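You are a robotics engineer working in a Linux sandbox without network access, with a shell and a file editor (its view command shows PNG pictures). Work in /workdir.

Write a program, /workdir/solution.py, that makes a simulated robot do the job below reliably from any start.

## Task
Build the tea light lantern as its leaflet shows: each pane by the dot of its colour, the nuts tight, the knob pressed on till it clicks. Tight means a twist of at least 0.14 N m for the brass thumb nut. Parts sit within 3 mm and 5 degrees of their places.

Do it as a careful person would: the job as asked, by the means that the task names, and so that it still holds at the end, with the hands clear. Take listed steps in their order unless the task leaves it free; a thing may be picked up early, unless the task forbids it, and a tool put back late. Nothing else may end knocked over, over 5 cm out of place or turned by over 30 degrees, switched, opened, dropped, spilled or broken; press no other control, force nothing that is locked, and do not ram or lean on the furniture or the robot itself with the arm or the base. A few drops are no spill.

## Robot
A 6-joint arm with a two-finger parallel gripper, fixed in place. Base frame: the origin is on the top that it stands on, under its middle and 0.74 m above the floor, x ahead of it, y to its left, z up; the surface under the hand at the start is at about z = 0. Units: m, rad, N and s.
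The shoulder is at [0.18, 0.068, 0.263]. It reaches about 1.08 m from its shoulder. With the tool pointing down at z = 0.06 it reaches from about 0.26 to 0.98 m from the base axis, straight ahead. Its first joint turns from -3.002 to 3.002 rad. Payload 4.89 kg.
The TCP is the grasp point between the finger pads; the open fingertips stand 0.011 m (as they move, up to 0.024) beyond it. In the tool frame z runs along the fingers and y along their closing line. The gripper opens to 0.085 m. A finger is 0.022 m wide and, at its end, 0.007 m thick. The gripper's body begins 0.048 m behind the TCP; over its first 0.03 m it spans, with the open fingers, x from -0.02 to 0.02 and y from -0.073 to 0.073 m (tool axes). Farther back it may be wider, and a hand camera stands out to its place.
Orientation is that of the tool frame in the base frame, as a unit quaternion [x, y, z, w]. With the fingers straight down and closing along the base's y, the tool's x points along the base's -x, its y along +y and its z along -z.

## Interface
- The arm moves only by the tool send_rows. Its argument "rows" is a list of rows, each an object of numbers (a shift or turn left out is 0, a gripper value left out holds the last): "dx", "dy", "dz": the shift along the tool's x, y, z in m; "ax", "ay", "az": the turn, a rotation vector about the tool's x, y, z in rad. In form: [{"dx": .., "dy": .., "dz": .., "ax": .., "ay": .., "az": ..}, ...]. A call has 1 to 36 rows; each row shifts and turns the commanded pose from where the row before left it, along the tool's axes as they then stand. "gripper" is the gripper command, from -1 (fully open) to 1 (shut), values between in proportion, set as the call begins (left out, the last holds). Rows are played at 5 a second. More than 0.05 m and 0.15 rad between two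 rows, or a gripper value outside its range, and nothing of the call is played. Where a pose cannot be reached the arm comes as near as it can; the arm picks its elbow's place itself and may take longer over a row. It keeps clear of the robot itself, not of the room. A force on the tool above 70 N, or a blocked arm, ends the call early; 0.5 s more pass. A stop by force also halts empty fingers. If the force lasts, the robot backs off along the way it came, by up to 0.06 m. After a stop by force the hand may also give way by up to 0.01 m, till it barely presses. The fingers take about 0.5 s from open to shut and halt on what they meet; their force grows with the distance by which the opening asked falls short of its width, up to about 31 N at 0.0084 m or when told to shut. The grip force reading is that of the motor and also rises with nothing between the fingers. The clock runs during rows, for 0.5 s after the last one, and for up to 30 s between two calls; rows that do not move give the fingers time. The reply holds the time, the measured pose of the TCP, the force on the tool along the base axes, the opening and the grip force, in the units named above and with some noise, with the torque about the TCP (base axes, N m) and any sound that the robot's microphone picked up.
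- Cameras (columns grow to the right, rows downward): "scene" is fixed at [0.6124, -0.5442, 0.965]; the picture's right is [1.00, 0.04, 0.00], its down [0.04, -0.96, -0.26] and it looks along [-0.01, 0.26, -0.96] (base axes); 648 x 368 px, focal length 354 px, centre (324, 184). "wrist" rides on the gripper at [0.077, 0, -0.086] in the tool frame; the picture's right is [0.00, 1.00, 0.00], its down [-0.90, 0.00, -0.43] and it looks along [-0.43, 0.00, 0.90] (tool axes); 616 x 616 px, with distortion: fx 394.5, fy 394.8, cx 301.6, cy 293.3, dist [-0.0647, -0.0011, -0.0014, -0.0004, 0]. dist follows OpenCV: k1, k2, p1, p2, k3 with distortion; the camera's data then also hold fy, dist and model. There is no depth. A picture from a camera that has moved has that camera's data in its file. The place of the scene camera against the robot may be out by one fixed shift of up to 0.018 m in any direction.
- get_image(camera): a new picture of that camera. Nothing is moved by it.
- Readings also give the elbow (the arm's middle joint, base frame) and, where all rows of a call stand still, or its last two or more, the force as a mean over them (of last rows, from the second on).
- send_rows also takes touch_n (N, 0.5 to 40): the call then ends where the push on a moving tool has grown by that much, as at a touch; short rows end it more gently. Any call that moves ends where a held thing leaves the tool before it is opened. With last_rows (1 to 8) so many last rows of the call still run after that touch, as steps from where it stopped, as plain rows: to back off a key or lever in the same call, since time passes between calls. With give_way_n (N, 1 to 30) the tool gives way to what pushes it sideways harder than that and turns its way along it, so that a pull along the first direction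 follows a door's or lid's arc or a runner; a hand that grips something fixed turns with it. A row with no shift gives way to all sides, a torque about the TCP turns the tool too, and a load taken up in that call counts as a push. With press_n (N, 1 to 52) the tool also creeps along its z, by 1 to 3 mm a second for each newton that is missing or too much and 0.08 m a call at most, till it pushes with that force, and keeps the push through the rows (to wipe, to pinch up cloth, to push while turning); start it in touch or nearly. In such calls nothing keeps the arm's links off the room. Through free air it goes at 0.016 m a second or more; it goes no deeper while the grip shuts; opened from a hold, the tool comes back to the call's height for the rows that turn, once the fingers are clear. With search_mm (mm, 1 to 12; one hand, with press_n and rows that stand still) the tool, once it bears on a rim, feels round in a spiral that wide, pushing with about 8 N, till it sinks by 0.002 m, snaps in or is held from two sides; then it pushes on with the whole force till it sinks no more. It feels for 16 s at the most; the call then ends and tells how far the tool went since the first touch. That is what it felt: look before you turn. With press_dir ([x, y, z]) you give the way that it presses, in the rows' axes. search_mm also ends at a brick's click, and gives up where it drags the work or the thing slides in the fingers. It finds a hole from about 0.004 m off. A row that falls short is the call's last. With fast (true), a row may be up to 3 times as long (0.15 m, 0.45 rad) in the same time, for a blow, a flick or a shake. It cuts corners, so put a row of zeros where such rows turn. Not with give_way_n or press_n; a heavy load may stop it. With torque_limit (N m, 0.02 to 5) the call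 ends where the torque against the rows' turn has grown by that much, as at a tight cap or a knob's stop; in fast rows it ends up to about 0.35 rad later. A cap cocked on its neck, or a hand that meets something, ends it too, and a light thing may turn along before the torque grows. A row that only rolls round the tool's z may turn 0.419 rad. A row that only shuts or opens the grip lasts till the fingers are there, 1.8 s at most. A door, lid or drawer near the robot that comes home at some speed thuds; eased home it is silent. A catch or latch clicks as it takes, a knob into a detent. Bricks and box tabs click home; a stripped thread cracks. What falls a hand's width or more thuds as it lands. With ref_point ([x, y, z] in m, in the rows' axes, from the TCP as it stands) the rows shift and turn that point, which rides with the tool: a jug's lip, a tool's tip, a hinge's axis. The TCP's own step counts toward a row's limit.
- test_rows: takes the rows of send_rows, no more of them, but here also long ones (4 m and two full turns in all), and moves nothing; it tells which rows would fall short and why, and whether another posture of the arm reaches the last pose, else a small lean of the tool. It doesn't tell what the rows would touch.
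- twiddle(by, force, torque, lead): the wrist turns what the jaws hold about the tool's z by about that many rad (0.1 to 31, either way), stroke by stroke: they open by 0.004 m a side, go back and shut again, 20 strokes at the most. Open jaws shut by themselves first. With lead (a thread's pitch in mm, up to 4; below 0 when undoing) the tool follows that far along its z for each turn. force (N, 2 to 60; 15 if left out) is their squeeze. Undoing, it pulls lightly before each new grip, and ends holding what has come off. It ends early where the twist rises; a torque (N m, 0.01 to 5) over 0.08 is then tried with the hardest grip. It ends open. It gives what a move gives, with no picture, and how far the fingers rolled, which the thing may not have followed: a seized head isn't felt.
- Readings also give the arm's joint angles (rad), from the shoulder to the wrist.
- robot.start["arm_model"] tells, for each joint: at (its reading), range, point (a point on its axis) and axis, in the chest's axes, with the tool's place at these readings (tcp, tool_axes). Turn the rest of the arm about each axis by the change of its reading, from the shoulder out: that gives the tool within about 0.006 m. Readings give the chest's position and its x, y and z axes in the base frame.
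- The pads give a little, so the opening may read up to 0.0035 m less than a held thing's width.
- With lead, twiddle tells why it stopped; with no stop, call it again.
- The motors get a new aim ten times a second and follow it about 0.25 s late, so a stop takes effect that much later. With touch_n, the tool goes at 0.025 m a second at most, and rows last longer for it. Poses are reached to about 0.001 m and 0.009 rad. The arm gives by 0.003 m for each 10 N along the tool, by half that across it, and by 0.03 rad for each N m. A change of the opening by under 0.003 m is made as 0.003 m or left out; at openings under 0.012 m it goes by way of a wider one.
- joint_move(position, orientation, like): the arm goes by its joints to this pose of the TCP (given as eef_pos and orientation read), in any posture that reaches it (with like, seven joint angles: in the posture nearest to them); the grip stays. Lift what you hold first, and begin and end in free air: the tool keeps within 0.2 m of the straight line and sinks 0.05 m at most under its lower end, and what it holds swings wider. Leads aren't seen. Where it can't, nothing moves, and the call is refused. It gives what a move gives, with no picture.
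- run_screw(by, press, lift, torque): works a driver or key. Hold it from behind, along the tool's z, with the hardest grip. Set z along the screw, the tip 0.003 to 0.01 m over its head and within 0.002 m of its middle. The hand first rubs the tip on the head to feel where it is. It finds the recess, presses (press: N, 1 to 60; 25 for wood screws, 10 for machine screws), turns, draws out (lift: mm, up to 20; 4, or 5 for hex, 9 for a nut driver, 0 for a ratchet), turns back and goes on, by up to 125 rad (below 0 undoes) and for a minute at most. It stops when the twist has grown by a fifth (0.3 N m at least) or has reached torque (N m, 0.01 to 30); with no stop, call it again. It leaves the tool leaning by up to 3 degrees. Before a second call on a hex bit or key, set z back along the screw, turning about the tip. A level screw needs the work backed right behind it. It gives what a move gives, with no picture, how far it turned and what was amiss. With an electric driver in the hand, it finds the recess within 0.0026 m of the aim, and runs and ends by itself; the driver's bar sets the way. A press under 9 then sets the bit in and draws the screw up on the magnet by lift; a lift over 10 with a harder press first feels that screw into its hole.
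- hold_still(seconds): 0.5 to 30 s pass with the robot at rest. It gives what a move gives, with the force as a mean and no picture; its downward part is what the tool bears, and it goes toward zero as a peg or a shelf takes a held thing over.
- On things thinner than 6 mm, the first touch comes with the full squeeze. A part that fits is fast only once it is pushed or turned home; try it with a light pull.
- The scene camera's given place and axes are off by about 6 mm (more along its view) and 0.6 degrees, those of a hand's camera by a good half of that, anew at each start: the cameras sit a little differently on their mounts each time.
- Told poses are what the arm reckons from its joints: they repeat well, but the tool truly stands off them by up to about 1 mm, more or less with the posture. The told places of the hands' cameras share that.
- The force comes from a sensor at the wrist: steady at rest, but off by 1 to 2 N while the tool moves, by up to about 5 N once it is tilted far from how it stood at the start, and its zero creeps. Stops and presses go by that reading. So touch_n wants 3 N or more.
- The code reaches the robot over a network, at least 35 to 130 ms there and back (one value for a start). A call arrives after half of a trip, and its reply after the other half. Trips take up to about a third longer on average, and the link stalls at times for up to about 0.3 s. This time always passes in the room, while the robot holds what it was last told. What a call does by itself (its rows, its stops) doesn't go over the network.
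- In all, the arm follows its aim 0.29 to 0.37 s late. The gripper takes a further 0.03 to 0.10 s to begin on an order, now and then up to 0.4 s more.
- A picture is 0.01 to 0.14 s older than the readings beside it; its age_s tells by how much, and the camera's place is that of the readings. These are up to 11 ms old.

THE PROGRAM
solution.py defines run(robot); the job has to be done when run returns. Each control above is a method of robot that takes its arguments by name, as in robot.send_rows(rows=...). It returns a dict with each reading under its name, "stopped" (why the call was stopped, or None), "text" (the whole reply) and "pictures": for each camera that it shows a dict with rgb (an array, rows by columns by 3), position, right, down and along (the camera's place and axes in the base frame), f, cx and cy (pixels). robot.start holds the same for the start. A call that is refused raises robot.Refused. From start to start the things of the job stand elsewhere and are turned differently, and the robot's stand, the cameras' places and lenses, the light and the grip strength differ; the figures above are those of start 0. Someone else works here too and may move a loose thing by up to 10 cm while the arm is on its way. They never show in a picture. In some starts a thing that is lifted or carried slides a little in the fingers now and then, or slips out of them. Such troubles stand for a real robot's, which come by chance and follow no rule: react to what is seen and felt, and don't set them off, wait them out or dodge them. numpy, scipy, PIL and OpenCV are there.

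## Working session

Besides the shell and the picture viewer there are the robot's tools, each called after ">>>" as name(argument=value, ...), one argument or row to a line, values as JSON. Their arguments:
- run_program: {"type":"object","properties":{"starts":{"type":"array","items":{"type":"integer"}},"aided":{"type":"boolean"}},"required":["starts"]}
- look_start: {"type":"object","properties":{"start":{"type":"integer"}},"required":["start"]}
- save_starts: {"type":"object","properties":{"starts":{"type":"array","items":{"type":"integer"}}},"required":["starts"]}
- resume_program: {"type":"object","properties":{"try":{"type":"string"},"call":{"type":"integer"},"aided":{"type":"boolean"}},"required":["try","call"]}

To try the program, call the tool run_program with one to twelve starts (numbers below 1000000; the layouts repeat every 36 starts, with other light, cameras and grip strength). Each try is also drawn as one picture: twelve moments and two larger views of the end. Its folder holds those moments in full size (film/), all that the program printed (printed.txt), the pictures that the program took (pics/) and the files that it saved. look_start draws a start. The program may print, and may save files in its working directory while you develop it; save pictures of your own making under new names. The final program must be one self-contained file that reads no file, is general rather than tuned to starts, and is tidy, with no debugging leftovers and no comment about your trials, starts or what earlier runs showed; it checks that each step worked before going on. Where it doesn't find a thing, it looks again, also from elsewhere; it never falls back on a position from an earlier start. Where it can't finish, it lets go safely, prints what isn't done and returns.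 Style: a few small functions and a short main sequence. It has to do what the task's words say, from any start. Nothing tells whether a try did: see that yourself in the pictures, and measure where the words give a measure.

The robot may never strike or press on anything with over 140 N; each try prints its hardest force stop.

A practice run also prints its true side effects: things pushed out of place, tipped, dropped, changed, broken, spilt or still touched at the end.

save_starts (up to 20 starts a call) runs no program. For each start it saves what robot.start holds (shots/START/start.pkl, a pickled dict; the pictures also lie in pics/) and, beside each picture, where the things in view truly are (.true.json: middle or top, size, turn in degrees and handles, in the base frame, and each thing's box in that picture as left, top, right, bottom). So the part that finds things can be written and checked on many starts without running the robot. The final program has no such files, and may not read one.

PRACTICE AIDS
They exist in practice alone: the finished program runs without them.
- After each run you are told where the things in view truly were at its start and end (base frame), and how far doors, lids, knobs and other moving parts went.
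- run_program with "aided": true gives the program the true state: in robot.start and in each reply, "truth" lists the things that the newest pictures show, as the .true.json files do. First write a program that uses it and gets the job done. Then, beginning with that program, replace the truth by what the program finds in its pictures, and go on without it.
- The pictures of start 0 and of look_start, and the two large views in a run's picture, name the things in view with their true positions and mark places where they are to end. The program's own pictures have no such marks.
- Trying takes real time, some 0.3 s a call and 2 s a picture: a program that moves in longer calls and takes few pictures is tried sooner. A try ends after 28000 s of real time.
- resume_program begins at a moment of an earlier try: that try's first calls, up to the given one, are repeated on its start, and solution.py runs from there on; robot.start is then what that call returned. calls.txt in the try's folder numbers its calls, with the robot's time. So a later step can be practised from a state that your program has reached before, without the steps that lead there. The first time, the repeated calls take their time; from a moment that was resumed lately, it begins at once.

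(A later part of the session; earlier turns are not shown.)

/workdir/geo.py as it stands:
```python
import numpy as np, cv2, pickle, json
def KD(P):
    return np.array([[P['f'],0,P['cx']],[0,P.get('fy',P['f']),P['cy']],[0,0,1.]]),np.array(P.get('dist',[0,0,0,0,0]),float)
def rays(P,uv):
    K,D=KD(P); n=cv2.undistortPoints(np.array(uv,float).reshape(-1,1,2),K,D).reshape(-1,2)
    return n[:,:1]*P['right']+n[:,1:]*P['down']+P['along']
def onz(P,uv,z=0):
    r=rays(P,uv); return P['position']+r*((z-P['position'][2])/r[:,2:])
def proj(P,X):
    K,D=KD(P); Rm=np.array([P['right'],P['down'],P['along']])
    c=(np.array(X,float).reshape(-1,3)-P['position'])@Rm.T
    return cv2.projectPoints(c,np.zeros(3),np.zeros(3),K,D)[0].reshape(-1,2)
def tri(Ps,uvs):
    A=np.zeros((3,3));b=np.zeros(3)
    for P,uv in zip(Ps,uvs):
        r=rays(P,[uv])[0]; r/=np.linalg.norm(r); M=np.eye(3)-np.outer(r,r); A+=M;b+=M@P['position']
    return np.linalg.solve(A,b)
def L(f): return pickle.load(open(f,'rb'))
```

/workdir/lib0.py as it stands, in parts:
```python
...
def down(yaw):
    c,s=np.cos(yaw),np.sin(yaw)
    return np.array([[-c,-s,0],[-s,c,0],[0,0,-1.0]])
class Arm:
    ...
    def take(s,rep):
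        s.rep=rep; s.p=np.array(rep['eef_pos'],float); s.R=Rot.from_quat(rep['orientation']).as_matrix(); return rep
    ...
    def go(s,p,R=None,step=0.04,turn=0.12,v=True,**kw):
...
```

View /workdir/v/a.png

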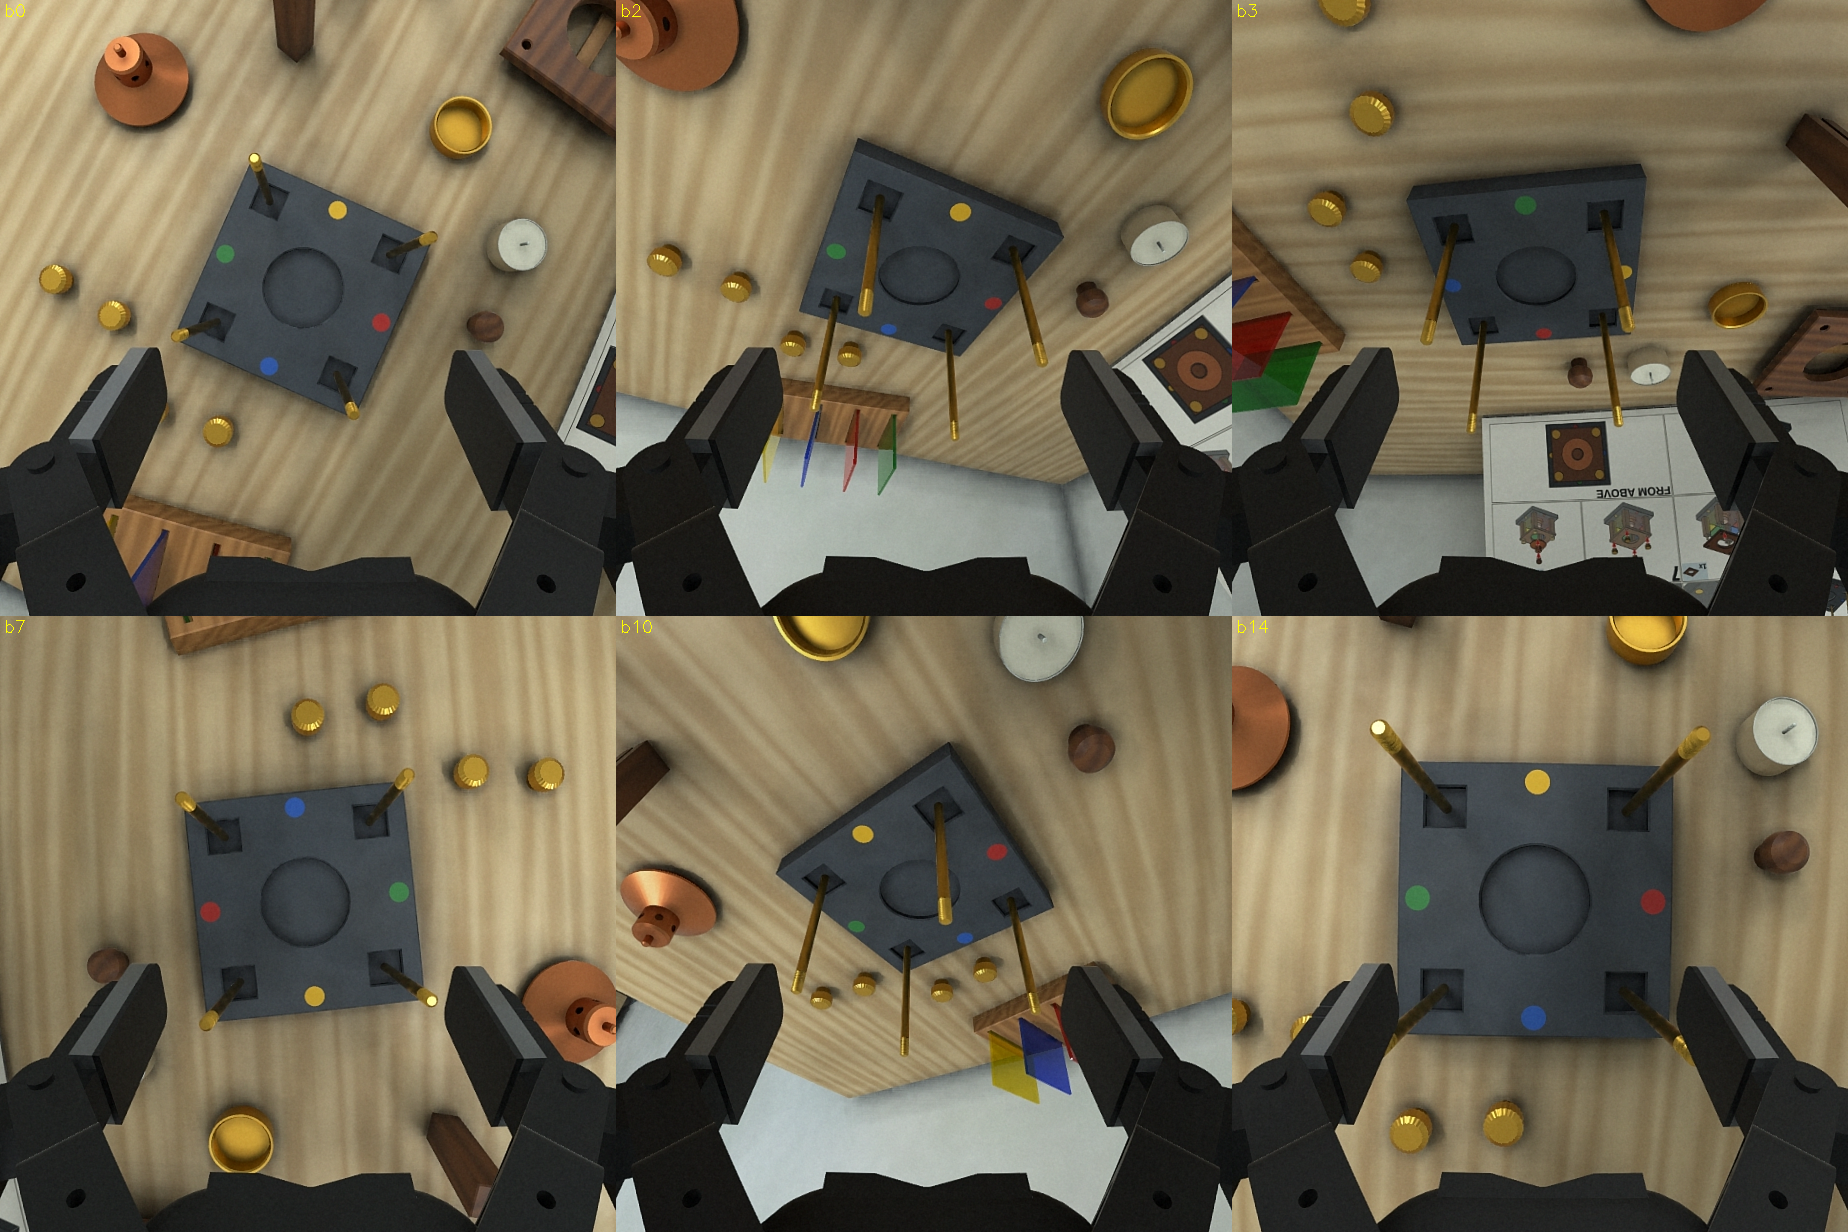

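View /workdir/v/b.png

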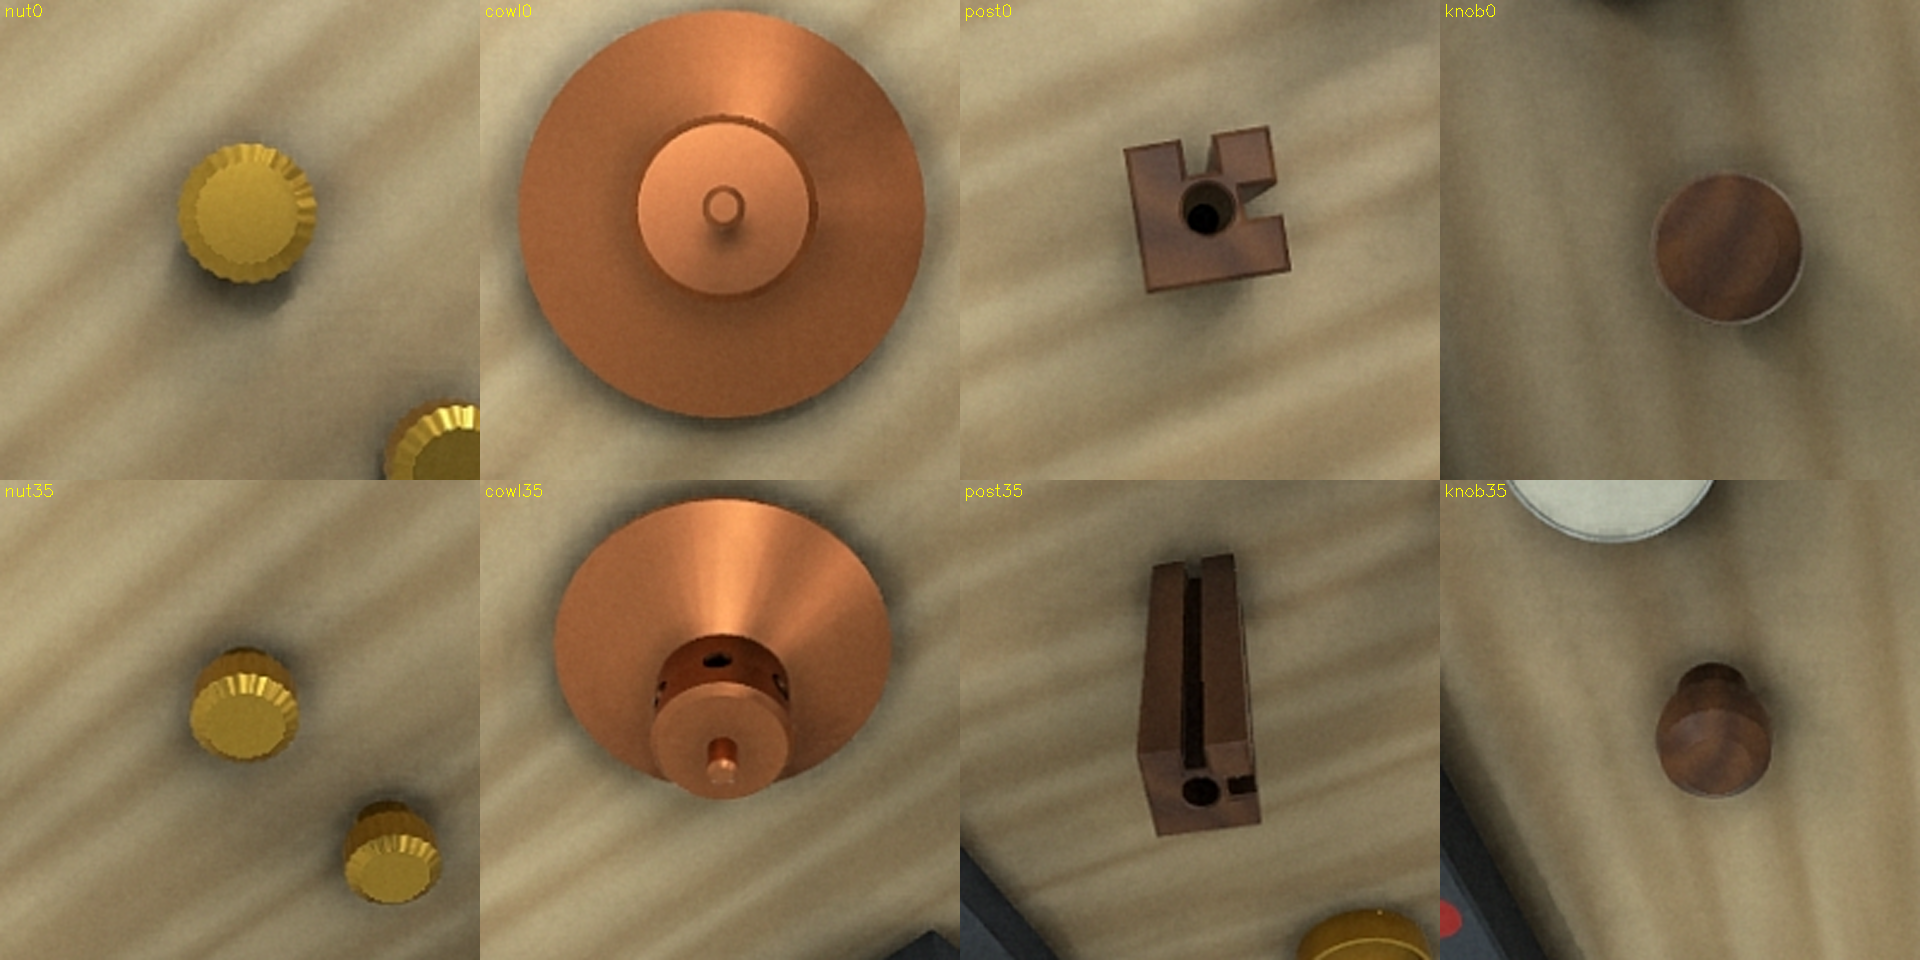

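View /workdir/v/c.png

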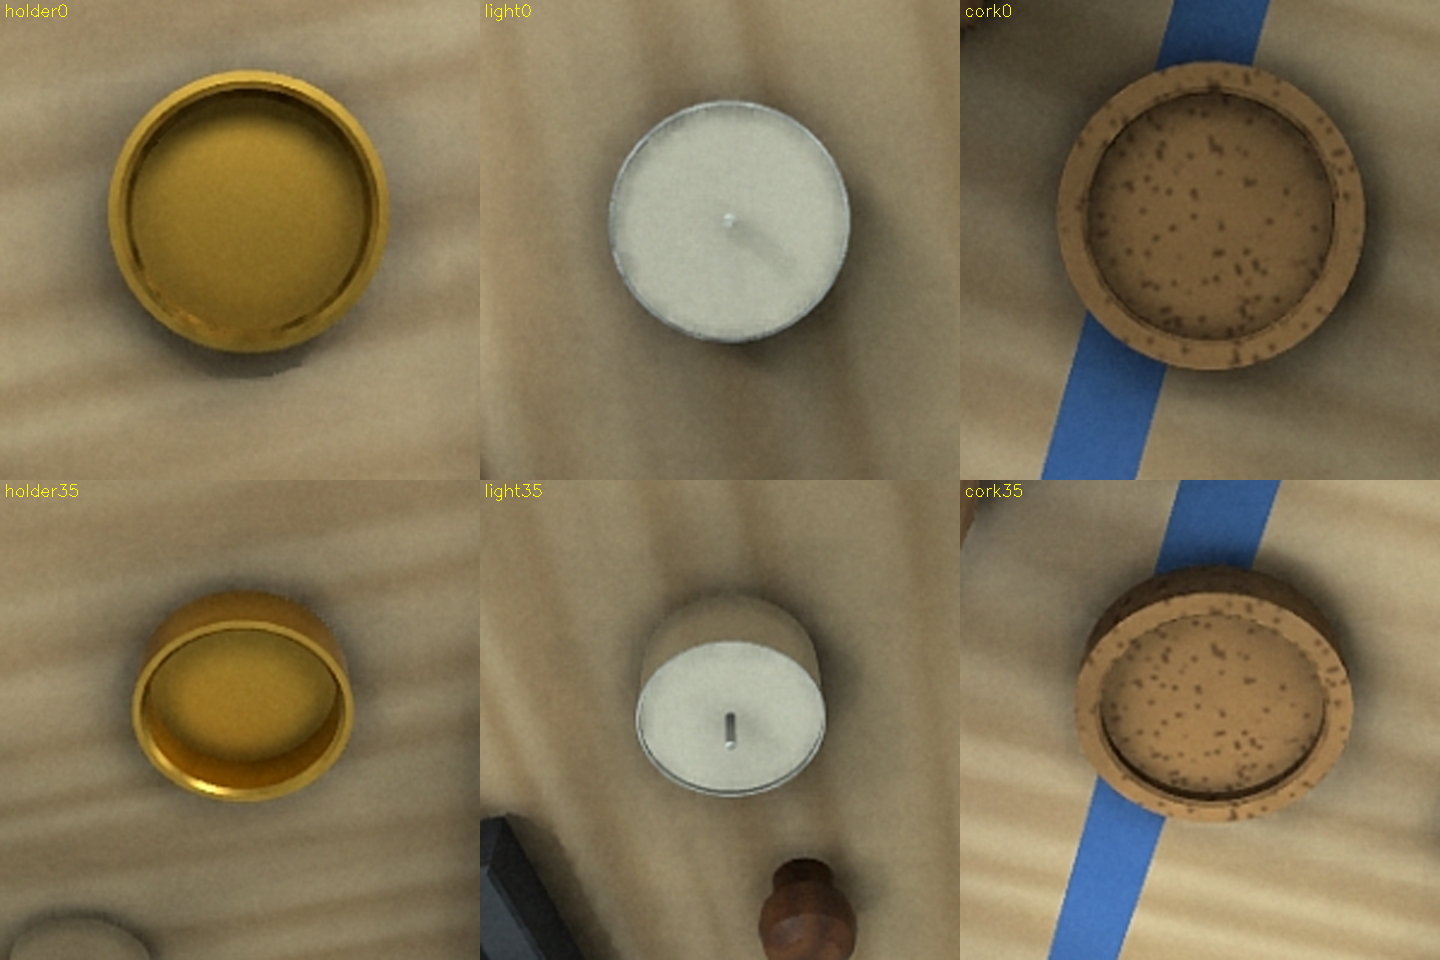

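View /workdir/v/d.png

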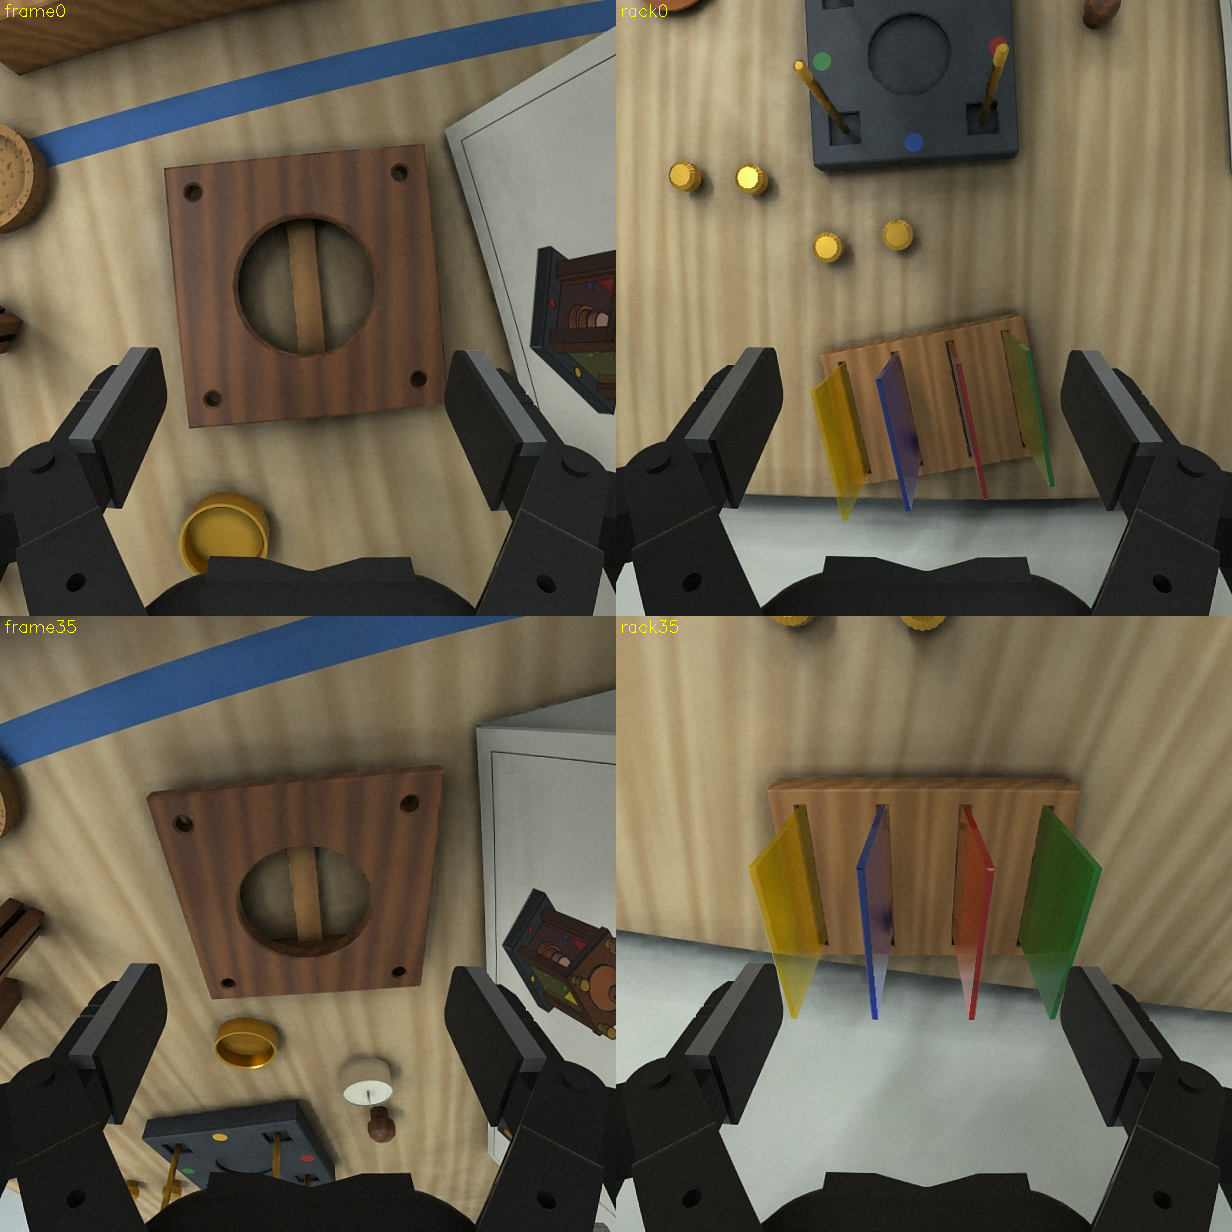

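```bash
cd /workdir && python3 -c "
from geo import *
np.set_printoptions(precision=4,suppress=True,linewidth=200)
for s in range(0,36,3):
    d=L(f'shots/{s}/start.pkl');m=d['arm_model'];P=np.array(m['point']);w=d['pictures']['wrist']
    from scipy.spatial.transform import Rotation as R
    Rt=R.from_quat(d['orientation']).as_matrix()
    print(s,P[0],np.linalg.norm(np.diff(np.vstack([P,m['tcp']]),axis=0),axis=1),w['cx'],w['cy'],w['fy'],w['dist'],Rt.T@(w['position']-d['eef_pos']),Rt.T@w['along'],Rt.T@w['right'], np.array(d['eef_pos'])-m['tcp']-d['chest position'])
print(m['range'])
"
cat lib0.py > solution.py; cat >> solution.py <<'E'
def run(robot):
    a=Arm(robot); D=np.radians
    np.set_printoptions(precision=2,suppress=True,linewidth=200)
    p0=np.array([0.6,-0.3,0.2]);R0=down(0)
    a.go(p0,R0)
    def show(tag,rep):
        a.take(rep); print(tag,np.round((a.p-p0)*1e3,2),np.round(Rot.from_matrix(a.R@R0.T).as_rotvec()*1e3,1),rep['t'],rep['joint angles'])
    for k,v in (('dx',.0002),('dx',-.0002),('dy',.0002),('dz',.0002),('az',.002),('ax',.002),('ay',.002)):
        for i in range(12): show(k,robot.send_rows(rows=[{k:v}]))
    for i in range(8):
        robot.send_rows(rows=[{'dz':-0.01}]); show('bounce',robot.send_rows(rows=[{'dz':0.01},{},{}]))
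E
```

```text
0 [0.06 0.   0.  ] [0.138  0.     0.4448 0.3921 0.127  0.1414 0.142 ] 301.6 293.3 394.8 [-0.0647 -0.0011 -0.0014 -0.0004  0.    ] [ 0.076  0.001 -0.087] [-0.4294  0.0003  0.9031] [-0.0006  1.     -0.0007] [ 0.0003  0.     -0.0001]
3 [0.06 0.   0.  ] [0.138  0.     0.4448 0.392  0.1271 0.1414 0.1421] 301.6 293.3 394.8 [-0.0647 -0.0011 -0.0014 -0.0004  0.    ] [ 0.0761  0.0008 -0.087 ] [-0.4297  0.0006  0.9029] [ 0.0009  1.     -0.0003] [ 0.0002  0.     -0.0002]
6 [0.06 0.   0.  ] [0.138  0.     0.4448 0.3919 0.127  0.1415 0.142 ] 301.6 293.3 394.8 [-0.0647 -0.0011 -0.0014 -0.0004  0.    ] [ 0.0759  0.0011 -0.0869] [-0.432  -0.001   0.9019] [-0.0007  1.      0.0008] [ 0.0001 -0.0001  0.    ]
9 [0.06 0.   0.  ] [0.138  0.     0.4448 0.3919 0.1271 0.1414 0.1421] 301.6 293.3 394.8 [-0.0647 -0.0011 -0.0014 -0.0004  0.    ] [ 0.0762  0.001  -0.0867] [-0.4317 -0.0003  0.902 ] [-0.0006  1.      0.    ] [-0.0002 -0.0003  0.0001]
12 [0.06 0.   0.  ] [0.138  0.     0.4448 0.3921 0.1269 0.1414 0.142 ] 301.6 293.3 394.8 [-0.0647 -0.0011 -0.0014 -0.0004  0.    ] [ 0.076  0.001 -0.087] [-0.4305  0.0013  0.9026] [ 0.0024  1.     -0.0003] [-0.0001  0.     -0.0002]
15 [0.06 0.   0.  ] [0.138  0.     0.4448 0.392  0.127  0.1414 0.142 ] 301.6 293.3 394.8 [-0.0647 -0.0011 -0.0014 -0.0004  0.    ] [ 0.076   0.0007 -0.0869] [-0.4317 -0.0003  0.902 ] [0.0005 1.     0.0005] [ 0.0001  0.0001 -0.0001]
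18 [0.06 0.   0.  ] [0.138  0.     0.4448 0.392  0.1269 0.1414 0.1421] 301.6 293.3 394.8 [-0.0647 -0.0011 -0.0014 -0.0004  0.    ] [ 0.0759  0.0007 -0.0867] [-0.4291  0.0005  0.9032] [ 0.001   1.     -0.0002] [-0.0001  0.0001  0.0001]
21 [0.06 0.   0.  ] [0.138  0.     0.4448 0.3921 0.127  0.1414 0.142 ] 301.6 293.3 394.8 [-0.0647 -0.0011 -0.0014 -0.0004  0.    ] [ 0.076   0.0007 -0.0869] [-0.4307  0.0026  0.9025] [ 0.0012  1.     -0.0022] [-0.0001 -0.0001  0.    ]
24 [0.06 0.   0.  ] [0.138  0.     0.4448 0.392  0.127  0.1414 0.142 ] 301.6 293.3 394.8 [-0.0647 -0.0011 -0.0014 -0.0004  0.    ] [ 0.076   0.0006 -0.0868] [-0.4317 -0.0005  0.902 ] [-0.0008  1.      0.0001] [ 0.0001  0.0005 -0.0001]
27 [0.06 0.   0.  ] [0.1379 0.     0.4447 0.392  0.127  0.1415 0.142 ] 301.6 293.3 394.8 [-0.0647 -0.0011 -0.0014 -0.0004  0.    ] [ 0.0756  0.0009 -0.0869] [-0.4296 -0.0012  0.903 ] [-0.0011  1.      0.0008] [ 0.     -0.      0.0001]
30 [0.06 0.   0.  ] [0.138  0.     0.4448 0.3921 0.127  0.1414 0.1421] 301.6 293.3 394.8 [-0.0647 -0.0011 -0.0014 -0.0004  0.    ] [ 0.0759  0.0007 -0.087 ] [-0.43    0.0004  0.9028] [0.0016 1.     0.0003] [-0.0001 -0.0002  0.    ]
33 [0.06 0.   0.  ] [0.138  0.     0.4448 0.3921 0.127  0.1414 0.142 ] 301.6 293.3 394.8 [-0.0647 -0.0011 -0.0014 -0.0004  0.    ] [ 0.076   0.0008 -0.0867] [-0.43    0.0005  0.9028] [-0.0003  1.     -0.0007] [ 0.     -0.     -0.0001]
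[[-2.96706, 2.96706], [-1.65806, 1.95477], [0.0, 0.0], [0.03491, 2.86234], [-1.15192, 4.76475], [-2.96706, 2.96706], [-3.05433, 3.05433]]
```

>>> run_program(
  starts=[0],
)

```text
start 0: the program ran to its end; ended at 100 s after 101 calls; force stops 0; side effects: none; picture: runs/007_start0/film.png
truly, at the start (base frame, m): slate lantern base middle [0.609, -0.309, 0.056], turned 137.0 degrees; cork coaster middle [0.335, -0.056, 0.007], turned 75.0 degrees; tea light holder middle [0.534, -0.153, 0.007], turned 152.0 degrees; white tea light middle [0.633, -0.145, 0.014], turned -136.0 degrees; grooved post middle [0.375, -0.122, 0.039], turned 179.0 degrees; grooved post middle [0.37, -0.192, 0.039], turned -74.0 degrees; grooved post middle [0.342, -0.241, 0.039], turned -51.0 degrees; grooved post middle [0.427, -0.25, 0.039], turned -60.0 degrees; red pane middle [0.805, -0.458, 0.042], turned -35.0 degrees; yellow pane middle [0.758, -0.527, 0.042], turned -35.0 degrees; green pane middle [0.828, -0.425, 0.042], turned -35.0 degrees; blue pane middle [0.781, -0.494, 0.042], turned -35.0 degrees; top frame middle [0.504, -0.021, 0.017], turned -54.0 degrees; copper vent cowl middle [0.415, -0.372, 0.025], turned -25.0 degrees; brass thumb nut middle [0.539, -0.484, 0.009], turned 177.0 degrees; brass thumb nut middle [0.58, -0.45, 0.009], turned -155.0 degrees
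truly, at the end (base frame, m): slate lantern base middle [0.609, -0.309, 0.056], turned 137.0 degrees; tea light holder middle [0.534, -0.153, 0.007], turned 152.0 degrees; white tea light middle [0.633, -0.145, 0.014], turned -136.0 degrees; grooved post middle [0.342, -0.241, 0.039], turned -51.0 degrees; grooved post middle [0.427, -0.25, 0.039], turned -60.0 degrees; red pane middle [0.805, -0.458, 0.042], turned -35.0 degrees; yellow pane middle [0.758, -0.527, 0.042], turned -35.0 degrees; green pane middle [0.828, -0.425, 0.042], turned -35.0 degrees; blue pane middle [0.781, -0.494, 0.042], turned -35.0 degrees; top frame middle [0.504, -0.021, 0.017], turned -54.0 degrees; copper vent cowl middle [0.415, -0.372, 0.025], turned -25.0 degrees; brass thumb nut middle [0.539, -0.484, 0.009], turned 177.0 degrees; brass thumb nut middle [0.58, -0.45, 0.009], turned -155.0 degrees; brass thumb nut middle [0.657, -0.447, 0.009], turned -71.0 degrees; brass thumb nut middle [0.689, -0.405, 0.009], turned -60.0 degrees; wooden knob middle [0.682, -0.191, 0.013], turned -42.0 degrees

ax [ 0.   3.  -2.1] [ -8.   0. -26.] 64.5 [-0.719, 0.415, 0.0, 1.73, 2.15, 1.578, -0.693]
ax [ 0.   3.  -2.1] [ -8.   0. -26.] 65.4 [-0.719, 0.415, 0.0, 1.73, 2.15, 1.578, -0.693]
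ax [ 0.   3.2 -2.1] [-18.   0. -26.] 66.4 [-0.717, 0.414, 0.0, 1.733, 2.159, 1.583, -0.691]
ax [ 0.   3.1 -2.1] [-18.  -2. -26.] 67.3 [-0.717, 0.414, 0.0, 1.733, 2.159, 1.583, -0.691]
ax [ 0.   3.1 -2.1] [-18.  -2. -26.] 68.2 [-0.717, 0.414, 0.0, 1.733, 2.159, 1.583, -0.691]
ax [ 0.   3.1 -2.1] [-18.  -2. -26.] 69.2 [-0.717, 0.414, 0.0, 1.733, 2.159, 1.583, -0.691]
ax [ 0.   3.1 -2.1] [-18.  -2. -26.] 70.1 [-0.717, 0.414, 0.0, 1.733, 2.159, 1.583, -0.691]
ay [ 0.   3.1 -2.1] [-18.  -2. -26.] 71.0 [-0.717, 0.414, 0.0, 1.733, 2.159, 1.583, -0.691]
ay [ 0.2  3.3 -2.1] [-24.   6. -26.] 72.0 [-0.712, 0.415, 0.0, 1.731, 2.157, 1.593, -0.686]
ay [ 0.2  3.2 -2. ] [-24.   4. -26.] 72.9 [-0.714, 0.414, 0.0, 1.731, 2.159, 1.592, -0.688]
ay [ 0.2  3.2 -2. ] [-24.   4. -26.] 73.9 [-0.714, 0.414, 0.0, 1.731, 2.159, 1.592, -0.688]
ay [ 0.3  3.2 -2. ] [-24.  12. -26.] 74.8 [-0.71, 0.417, 0.0, 1.726, 2.149, 1.597, -0.684]
ay [ 0.3  3.3 -2.1] [-24.  12. -26.] 75.8 [-0.71, 0.417, 0.0, 1.726, 2.149, 1.597, -0.684]
ay [ 0.3  3.3 -2. ] [-24.  12. -26.] 76.7 [-0.71, 0.417, 0.0, 1.726, 2.149, 1.597, -0.684]
ay [ 0.3  3.3 -2. ] [-24.  12. -26.] 77.6 [-0.71, 0.417, 0.0, 1.726, 2.149, 1.597, -0.684]
ay [ 0.3  3.3 -2. ] [-24.  12. -26.] 78.6 [-0.71, 0.417, 0.0, 1.726, 2.149, 1.597, -0.684]
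ay [ 0.3  3.3 -2.1] [-24.  22. -26.] 79.5 [-0.709, 0.421, 0.0, 1.719, 2.138, 1.604, -0.682]
ay [ 0.4  3.3 -2.1] [-24.  22. -26.] 80.5 [-0.709, 0.421, 0.0, 1.719, 2.138, 1.604, -0.682]
ay [ 0.4  3.3 -2.1] [-24.  22. -26.] 81.4 [-0.709, 0.421, 0.0, 1.719, 2.138, 1.604, -0.682]
bounce [-0.1  2.8 -2.6] [-24.  22. -26.] 83.7 [-0.709, 0.421, 0.0, 1.721, 2.14, 1.604, -0.684]
bounce [-0.3  2.9 -2.1] [-24.  22. -26.] 86.0 [-0.709, 0.421, 0.0, 1.721, 2.14, 1.604, -0.684]
bounce [-0.1  2.9 -2.7] [-24.  22. -26.] 88.2 [-0.709, 0.421, 0.0, 1.721, 2.14, 1.604, -0.684]
bounce [ 0.   2.8 -2.5] [-24.  22. -26.] 90.5 [-0.709, 0.421, 0.0, 1.721, 2.14, 1.604, -0.684]
bounce [-0.3  3.2 -2.3] [-24.  22. -26.] 92.8 [-0.709, 0.421, 0.0, 1.721, 2.14, 1.604, -0.684]
bounce [-0.2  3.1 -2.4] [-24.  22. -26.] 95.1 [-0.709, 0.419, 0.0, 1.721, 2.14, 1.604, -0.684]
bounce [-0.5  3.2 -2.5] [-24.  22. -26.] 97.3 [-0.709, 0.419, 0.0, 1.721, 2.14, 1.604, -0.684]
bounce [ 0.   3.1 -2.5] [-24.  22. -26.] 99.6 [-0.709, 0.419, 0.0, 1.721, 2.14, 1.604, -0.684]
```

```bash
cd /workdir && cat runs/007_start0/printed.txt | cut -c1-130
```

```text
go [ 0.6 -0.3  0.2] err mm [ 0.5  0.6 -0.2] rot [-0.  0.  0.] F [0.1, -0.3, 0.1] T [0.05, 0.0, 0.0] gap 0.085 0.1 t 1.9 None [] re
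dx [ 0.2  0.1 -0.1] [0. 0. 0.] 2.9 [-0.726, 0.417, 0.0, 1.719, 2.135, 1.571, -0.726]
dx [ 0.2  0.1 -0.1] [0. 0. 0.] 3.8 [-0.726, 0.417, 0.0, 1.719, 2.135, 1.571, -0.726]
dx [-0.6  0.2 -0.3] [0. 0. 0.] 4.8 [-0.726, 0.415, 0.0, 1.721, 2.136, 1.571, -0.728]
dx [-0.6  0.2 -0.3] [0. 0. 0.] 5.7 [-0.726, 0.415, 0.0, 1.721, 2.136, 1.571, -0.726]
dx [-0.6  0.2 -0.3] [0. 0. 0.] 6.6 [-0.726, 0.415, 0.0, 1.721, 2.136, 1.571, -0.726]
dx [-0.6  0.2 -0.3] [0. 0. 0.] 7.6 [-0.726, 0.415, 0.0, 1.721, 2.136, 1.571, -0.726]
dx [-0.6  0.2 -0.3] [0. 0. 0.] 8.5 [-0.726, 0.415, 0.0, 1.721, 2.136, 1.571, -0.726]
dx [-1.8  0.1  0. ] [0. 0. 0.] 9.5 [-0.728, 0.414, 0.0, 1.724, 2.138, 1.571, -0.728]
dx [-1.8  0.1  0. ] [0. 0. 0.] 10.4 [-0.728, 0.414, 0.0, 1.724, 2.136, 1.571, -0.728]
dx [-1.8  0.2  0. ] [0. 0. 0.] 11.4 [-0.728, 0.414, 0.0, 1.724, 2.136, 1.571, -0.728]
dx [-1.8  0.1  0. ] [0. 0. 0.] 12.3 [-0.728, 0.414, 0.0, 1.724, 2.136, 1.571, -0.728]
dx [-1.8  0.2  0. ] [0. 0. 0.] 13.2 [-0.728, 0.414, 0.0, 1.724, 2.136, 1.571, -0.728]
dx [-1.8  0.2  0. ] [0. 0. 0.] 14.2 [-0.728, 0.414, 0.0, 1.724, 2.136, 1.571, -0.728]
dx [-1.8  0.2  0. ] [0. 0. 0.] 15.2 [-0.728, 0.414, 0.0, 1.724, 2.136, 1.571, -0.728]
dx [-1.8  0.2  0. ] [0. 0. 0.] 16.1 [-0.728, 0.414, 0.0, 1.724, 2.136, 1.571, -0.728]
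dx [-1.8  0.1  0. ] [0. 0. 0.] 17.1 [-0.728, 0.414, 0.0, 1.724, 2.136, 1.571, -0.728]
dx [-1.8  0.2  0. ] [0. 0. 0.] 18.0 [-0.728, 0.414, 0.0, 1.724, 2.136, 1.571, -0.728]
dx [-1.1  0.2 -0.1] [0. 0. 0.] 18.9 [-0.726, 0.415, 0.0, 1.721, 2.136, 1.571, -0.726]
dx [-1.   0.1 -0.2] [0. 0. 0.] 20.0 [-0.726, 0.415, 0.0, 1.721, 2.136, 1.571, -0.726]
dx [-1.   0.1 -0.2] [0. 0. 0.] 20.9 [-0.726, 0.415, 0.0, 1.721, 2.136, 1.571, -0.726]
dx [-1.   0.1 -0.2] [0. 0. 0.] 21.9 [-0.726, 0.415, 0.0, 1.721, 2.136, 1.571, -0.726]
dx [-1.   0.1 -0.2] [0. 0. 0.] 22.8 [-0.726, 0.415, 0.0, 1.721, 2.136, 1.571, -0.726]
dx [ 0.1  0.2 -0.3] [0. 0. 0.] 23.8 [-0.724, 0.417, 0.0, 1.719, 2.135, 1.571, -0.726]
dx [ 0.2  0.2 -0.3] [0. 0. 0.] 24.7 [-0.726, 0.417, 0.0, 1.719, 2.136, 1.571, -0.726]
dy [ 0.2  0.2 -0.3] [0. 0. 0.] 25.6 [-0.726, 0.417, 0.0, 1.719, 2.136, 1.571, -0.726]
dy [ 0.   1.3 -0.5] [0. 0. 0.] 26.6 [-0.724, 0.415, 0.0, 1.721, 2.136, 1.571, -0.724]
dy [ 0.   1.3 -0.4] [0. 0. 0.] 27.5 [-0.724, 0.415, 0.0, 1.721, 2.136, 1.571, -0.724]
dy [ 0.   1.3 -0.4] [0. 0. 0.] 28.4 [-0.724, 0.415, 0.0, 1.721, 2.136, 1.571, -0.724]
dy [ 0.   1.3 -0.4] [0. 0. 0.] 29.4 [-0.724, 0.415, 0.0, 1.721, 2.136, 1.571, -0.724]
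dy [ 0.   1.3 -0.4] [0. 0. 0.] 30.3 [-0.724, 0.415, 0.0, 1.721, 2.136, 1.571, -0.724]
dy [ 0.   1.3 -0.4] [0. 0. 0.] 31.3 [-0.724, 0.415, 0.0, 1.721, 2.136, 1.571, -0.724]
dy [ 0.   2.3 -0.5] [0. 0. 0.] 32.2 [-0.723, 0.415, 0.0, 1.723, 2.136, 1.571, -0.723]
dy [ 0.   2.2 -0.5] [0. 0. 0.] 33.1 [-0.723, 0.415, 0.0, 1.723, 2.136, 1.571, -0.723]
dy [ 0.   2.2 -0.5] [0. 0. 0.] 34.1 [-0.723, 0.415, 0.0, 1.723, 2.136, 1.571, -0.723]
dy [ 0.   2.2 -0.5] [0. 0. 0.] 35.1 [-0.723, 0.415, 0.0, 1.723, 2.136, 1.571, -0.723]
dy [ 0.   2.2 -0.5] [0. 0. 0.] 36.0 [-0.723, 0.415, 0.0, 1.723, 2.136, 1.571, -0.723]
dz [ 0.   2.2 -0.5] [0. 0. 0.] 37.0 [-0.723, 0.415, 0.0, 1.723, 2.136, 1.571, -0.723]
dz [ 0.   2.2 -0.5] [0. 0. 0.] 37.9 [-0.723, 0.415, 0.0, 1.723, 2.136, 1.571, -0.723]
dz [ 0.   2.2 -0.5] [0. 0. 0.] 38.9 [-0.723, 0.415, 0.0, 1.723, 2.136, 1.571, -0.723]
dz [ 0.2  3.2 -1.2] [0. 0. 0.] 39.8 [-0.721, 0.415, 0.0, 1.724, 2.14, 1.571, -0.723]
dz [ 0.2  3.  -1. ] [0. 0. 0.] 40.7 [-0.723, 0.415, 0.0, 1.724, 2.138, 1.571, -0.723]
dz [ 0.2  3.  -1. ] [0. 0. 0.] 41.9 [-0.723, 0.415, 0.0, 1.724, 2.138, 1.571, -0.723]
dz [ 0.2  3.  -1. ] [0. 0. 0.] 42.9 [-0.723, 0.415, 0.0, 1.724, 2.138, 1.571, -0.723]
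dz [ 0.   2.9 -2. ] [0. 0. 0.] 43.8 [-0.723, 0.415, 0.0, 1.724, 2.142, 1.571, -0.723]
dz [ 0.   2.9 -2. ] [0. 0. 0.] 44.8 [-0.723, 0.415, 0.0, 1.724, 2.142, 1.571, -0.723]
dz [ 0.   2.9 -2. ] [0. 0. 0.] 45.7 [-0.723, 0.415, 0.0, 1.724, 2.142, 1.571, -0.723]
dz [ 0.   2.9 -2. ] [0. 0. 0.] 46.6 [-0.723, 0.415, 0.0, 1.724, 2.142, 1.571, -0.723]
dz [ 0.   2.9 -2. ] [0. 0. 0.] 47.6 [-0.723, 0.415, 0.0, 1.724, 2.142, 1.571, -0.723]
az [ 0.   2.9 -2. ] [0. 0. 0.] 48.5 [-0.723, 0.415, 0.0, 1.724, 2.142, 1.571, -0.723]
az [ 0.   2.9 -2. ] [0. 0. 0.] 49.4 [-0.723, 0.415, 0.0, 1.724, 2.142, 1.571, -0.723]
az [ 0.   2.9 -2. ] [ 0.  0. -8.] 50.4 [-0.723, 0.415, 0.0, 1.724, 2.142, 1.571, -0.714]
az [ 0.   2.9 -2. ] [ 0.  0. -8.] 51.3 [-0.723, 0.415, 0.0, 1.724, 2.142, 1.571, -0.714]
az [ 0.   2.9 -2. ] [ 0.  0. -8.] 52.3 [-0.723, 0.415, 0.0, 1.724, 2.142, 1.571, -0.714]
az [ 0.   2.9 -2. ] [ 0.  0. -8.] 53.2 [-0.723, 0.415, 0.0, 1.724, 2.142, 1.571, -0.714]
az [ 0.   2.9 -2. ] [ 0.  0. -8.] 54.1 [-0.723, 0.415, 0.0, 1.724, 2.142, 1.571, -0.714]
az [ 0.   2.9 -2. ] [  0.   0. -18.] 55.1 [-0.723, 0.415, 0.0, 1.726, 2.142, 1.571, -0.705]
az [ 0.   2.9 -2. ] [  0.   0. -18.] 56.0 [-0.723, 0.415, 0.0, 1.726, 2.142, 1.571, -0.705]
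az [ 0.   2.9 -2. ] [  0.   0. -18.] 57.0 [-0.723, 0.415, 0.0, 1.726, 2.142, 1.571, -0.705]
az [ 0.   2.9 -2. ] [  0.   0. -18.] 57.9 [-0.723, 0.415, 0.0, 1.726, 2.142, 1.571, -0.705]
az [ 0.  3. -2.] [  0.   0. -26.] 58.8 [-0.723, 0.415, 0.0, 1.726, 2.142, 1.571, -0.696]
ax [ 0.   2.9 -2.1] [  0.   0. -26.] 59.8 [-0.723, 0.415, 0.0, 1.726, 2.142, 1.571, -0.696]
ax [ 0.   2.9 -2.1] [  0.   0. -26.] 60.7 [-0.723, 0.415, 0.0, 1.726, 2.142, 1.571, -0.696]
ax [ 0.1  2.9 -2. ] [ -8.   0. -26.] 61.6 [-0.719, 0.415, 0.0, 1.73, 2.15, 1.578, -0.693]
ax [ 0.  3. -2.] [ -8.   0. -26.] 62.6 [-0.719, 0.415, 0.0, 1.73, 2.15, 1.578, -0.693]
ax [ 0.   3.  -2.1] [ -8.   0. -26.] 63.5 [-0.719, 0.415, 0.0, 1.73, 2.15, 1.578, -0.693]
ax [ 0.   3.  -2.1] [ -8.   0. -26.] 64.5 [-0.719, 0.415, 0.0, 1.73, 2.15, 1.578, -0.693]
ax [ 0.   3.  -2.1] [ -8.   0. -26.] 65.4 [-0.719, 0.415, 0.0, 1.73, 2.15, 1.578, -0.693]
ax [ 0.   3.2 -2.1] [-18.   0. -26.] 66.4 [-0.717, 0.414, 0.0, 1.733, 2.159, 1.583, -0.691]
ax [ 0.   3.1 -2.1] [-18.  -2. -26.] 67.3 [-0.717, 0.414, 0.0, 1.733, 2.159, 1.583, -0.691]
ax [ 0.   3.1 -2.1] [-18.  -2. -26.] 68.2 [-0.717, 0.414, 0.0, 1.733, 2.159, 1.583, -0.691]
ax [ 0.   3.1 -2.1] [-18.  -2. -26.] 69.2 [-0.717, 0.414, 0.0, 1.733, 2.159, 1.583, -0.691]
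ax [ 0.   3.1 -2.1] [-18.  -2. -26.] 70.1 [-0.717, 0.414, 0.0, 1.733, 2.159, 1.583, -0.691]
ay [ 0.   3.1 -2.1] [-18.  -2. -26.] 71.0 [-0.717, 0.414, 0.0, 1.733, 2.159, 1.583, -0.691]
ay [ 0.2  3.3 -2.1] [-24.   6. -26.] 72.0 [-0.712, 0.415, 0.0, 1.731, 2.157, 1.593, -0.686]
ay [ 0.2  3.2 -2. ] [-24.   4. -26.] 72.9 [-0.714, 0.414, 0.0, 1.731, 2.159, 1.592, -0.688]
ay [ 0.2  3.2 -2. ] [-24.   4. -26.] 73.9 [-0.714, 0.414, 0.0, 1.731, 2.159, 1.592, -0.688]
ay [ 0.3  3.2 -2. ] [-24.  12. -26.] 74.8 [-0.71, 0.417, 0.0, 1.726, 2.149, 1.597, -0.684]
ay [ 0.3  3.3 -2.1] [-24.  12. -26.] 75.8 [-0.71, 0.417, 0.0, 1.726, 2.149, 1.597, -0.684]
ay [ 0.3  3.3 -2. ] [-24.  12. -26.] 76.7 [-0.71, 0.417, 0.0, 1.726, 2.149, 1.597, -0.684]
ay [ 0.3  3.3 -2. ] [-24.  12. -26.] 77.6 [-0.71, 0.417, 0.0, 1.726, 2.149, 1.597, -0.684]
ay [ 0.3  3.3 -2. ] [-24.  12. -26.] 78.6 [-0.71, 0.417, 0.0, 1.726, 2.149, 1.597, -0.684]
ay [ 0.3  3.3 -2.1] [-24.  22. -26.] 79.5 [-0.709, 0.421, 0.0, 1.719, 2.138, 1.604, -0.682]
ay [ 0.4  3.3 -2.1] [-24.  22. -26.] 80.5 [-0.709, 0.421, 0.0, 1.719, 2.138, 1.604, -0.682]
ay [ 0.4  3.3 -2.1] [-24.  22. -26.] 81.4 [-0.709, 0.421, 0.0, 1.719, 2.138, 1.604, -0.682]
bounce [-0.1  2.8 -2.6] [-24.  22. -26.] 83.7 [-0.709, 0.421, 0.0, 1.721, 2.14, 1.604, -0.684]
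bounce [-0.3  2.9 -2.1] [-24.  22. -26.] 86.0 [-0.709, 0.421, 0.0, 1.721, 2.14, 1.604, -0.684]
bounce [-0.1  2.9 -2.7] [-24.  22. -26.] 88.2 [-0.709, 0.421, 0.0, 1.721, 2.14, 1.604, -0.684]
bounce [ 0.   2.8 -2.5] [-24.  22. -26.] 90.5 [-0.709, 0.421, 0.0, 1.721, 2.14, 1.604, -0.684]
bounce [-0.3  3.2 -2.3] [-24.  22. -26.] 92.8 [-0.709, 0.421, 0.0, 1.721, 2.14, 1.604, -0.684]
bounce [-0.2  3.1 -2.4] [-24.  22. -26.] 95.1 [-0.709, 0.419, 0.0, 1.721, 2.14, 1.604, -0.684]
bounce [-0.5  3.2 -2.5] [-24.  22. -26.] 97.3 [-0.709, 0.419, 0.0, 1.721, 2.14, 1.604, -0.684]
bounce [ 0.   3.1 -2.5] [-24.  22. -26.] 99.6 [-0.709, 0.419, 0.0, 1.721, 2.14, 1.604, -0.684]
```

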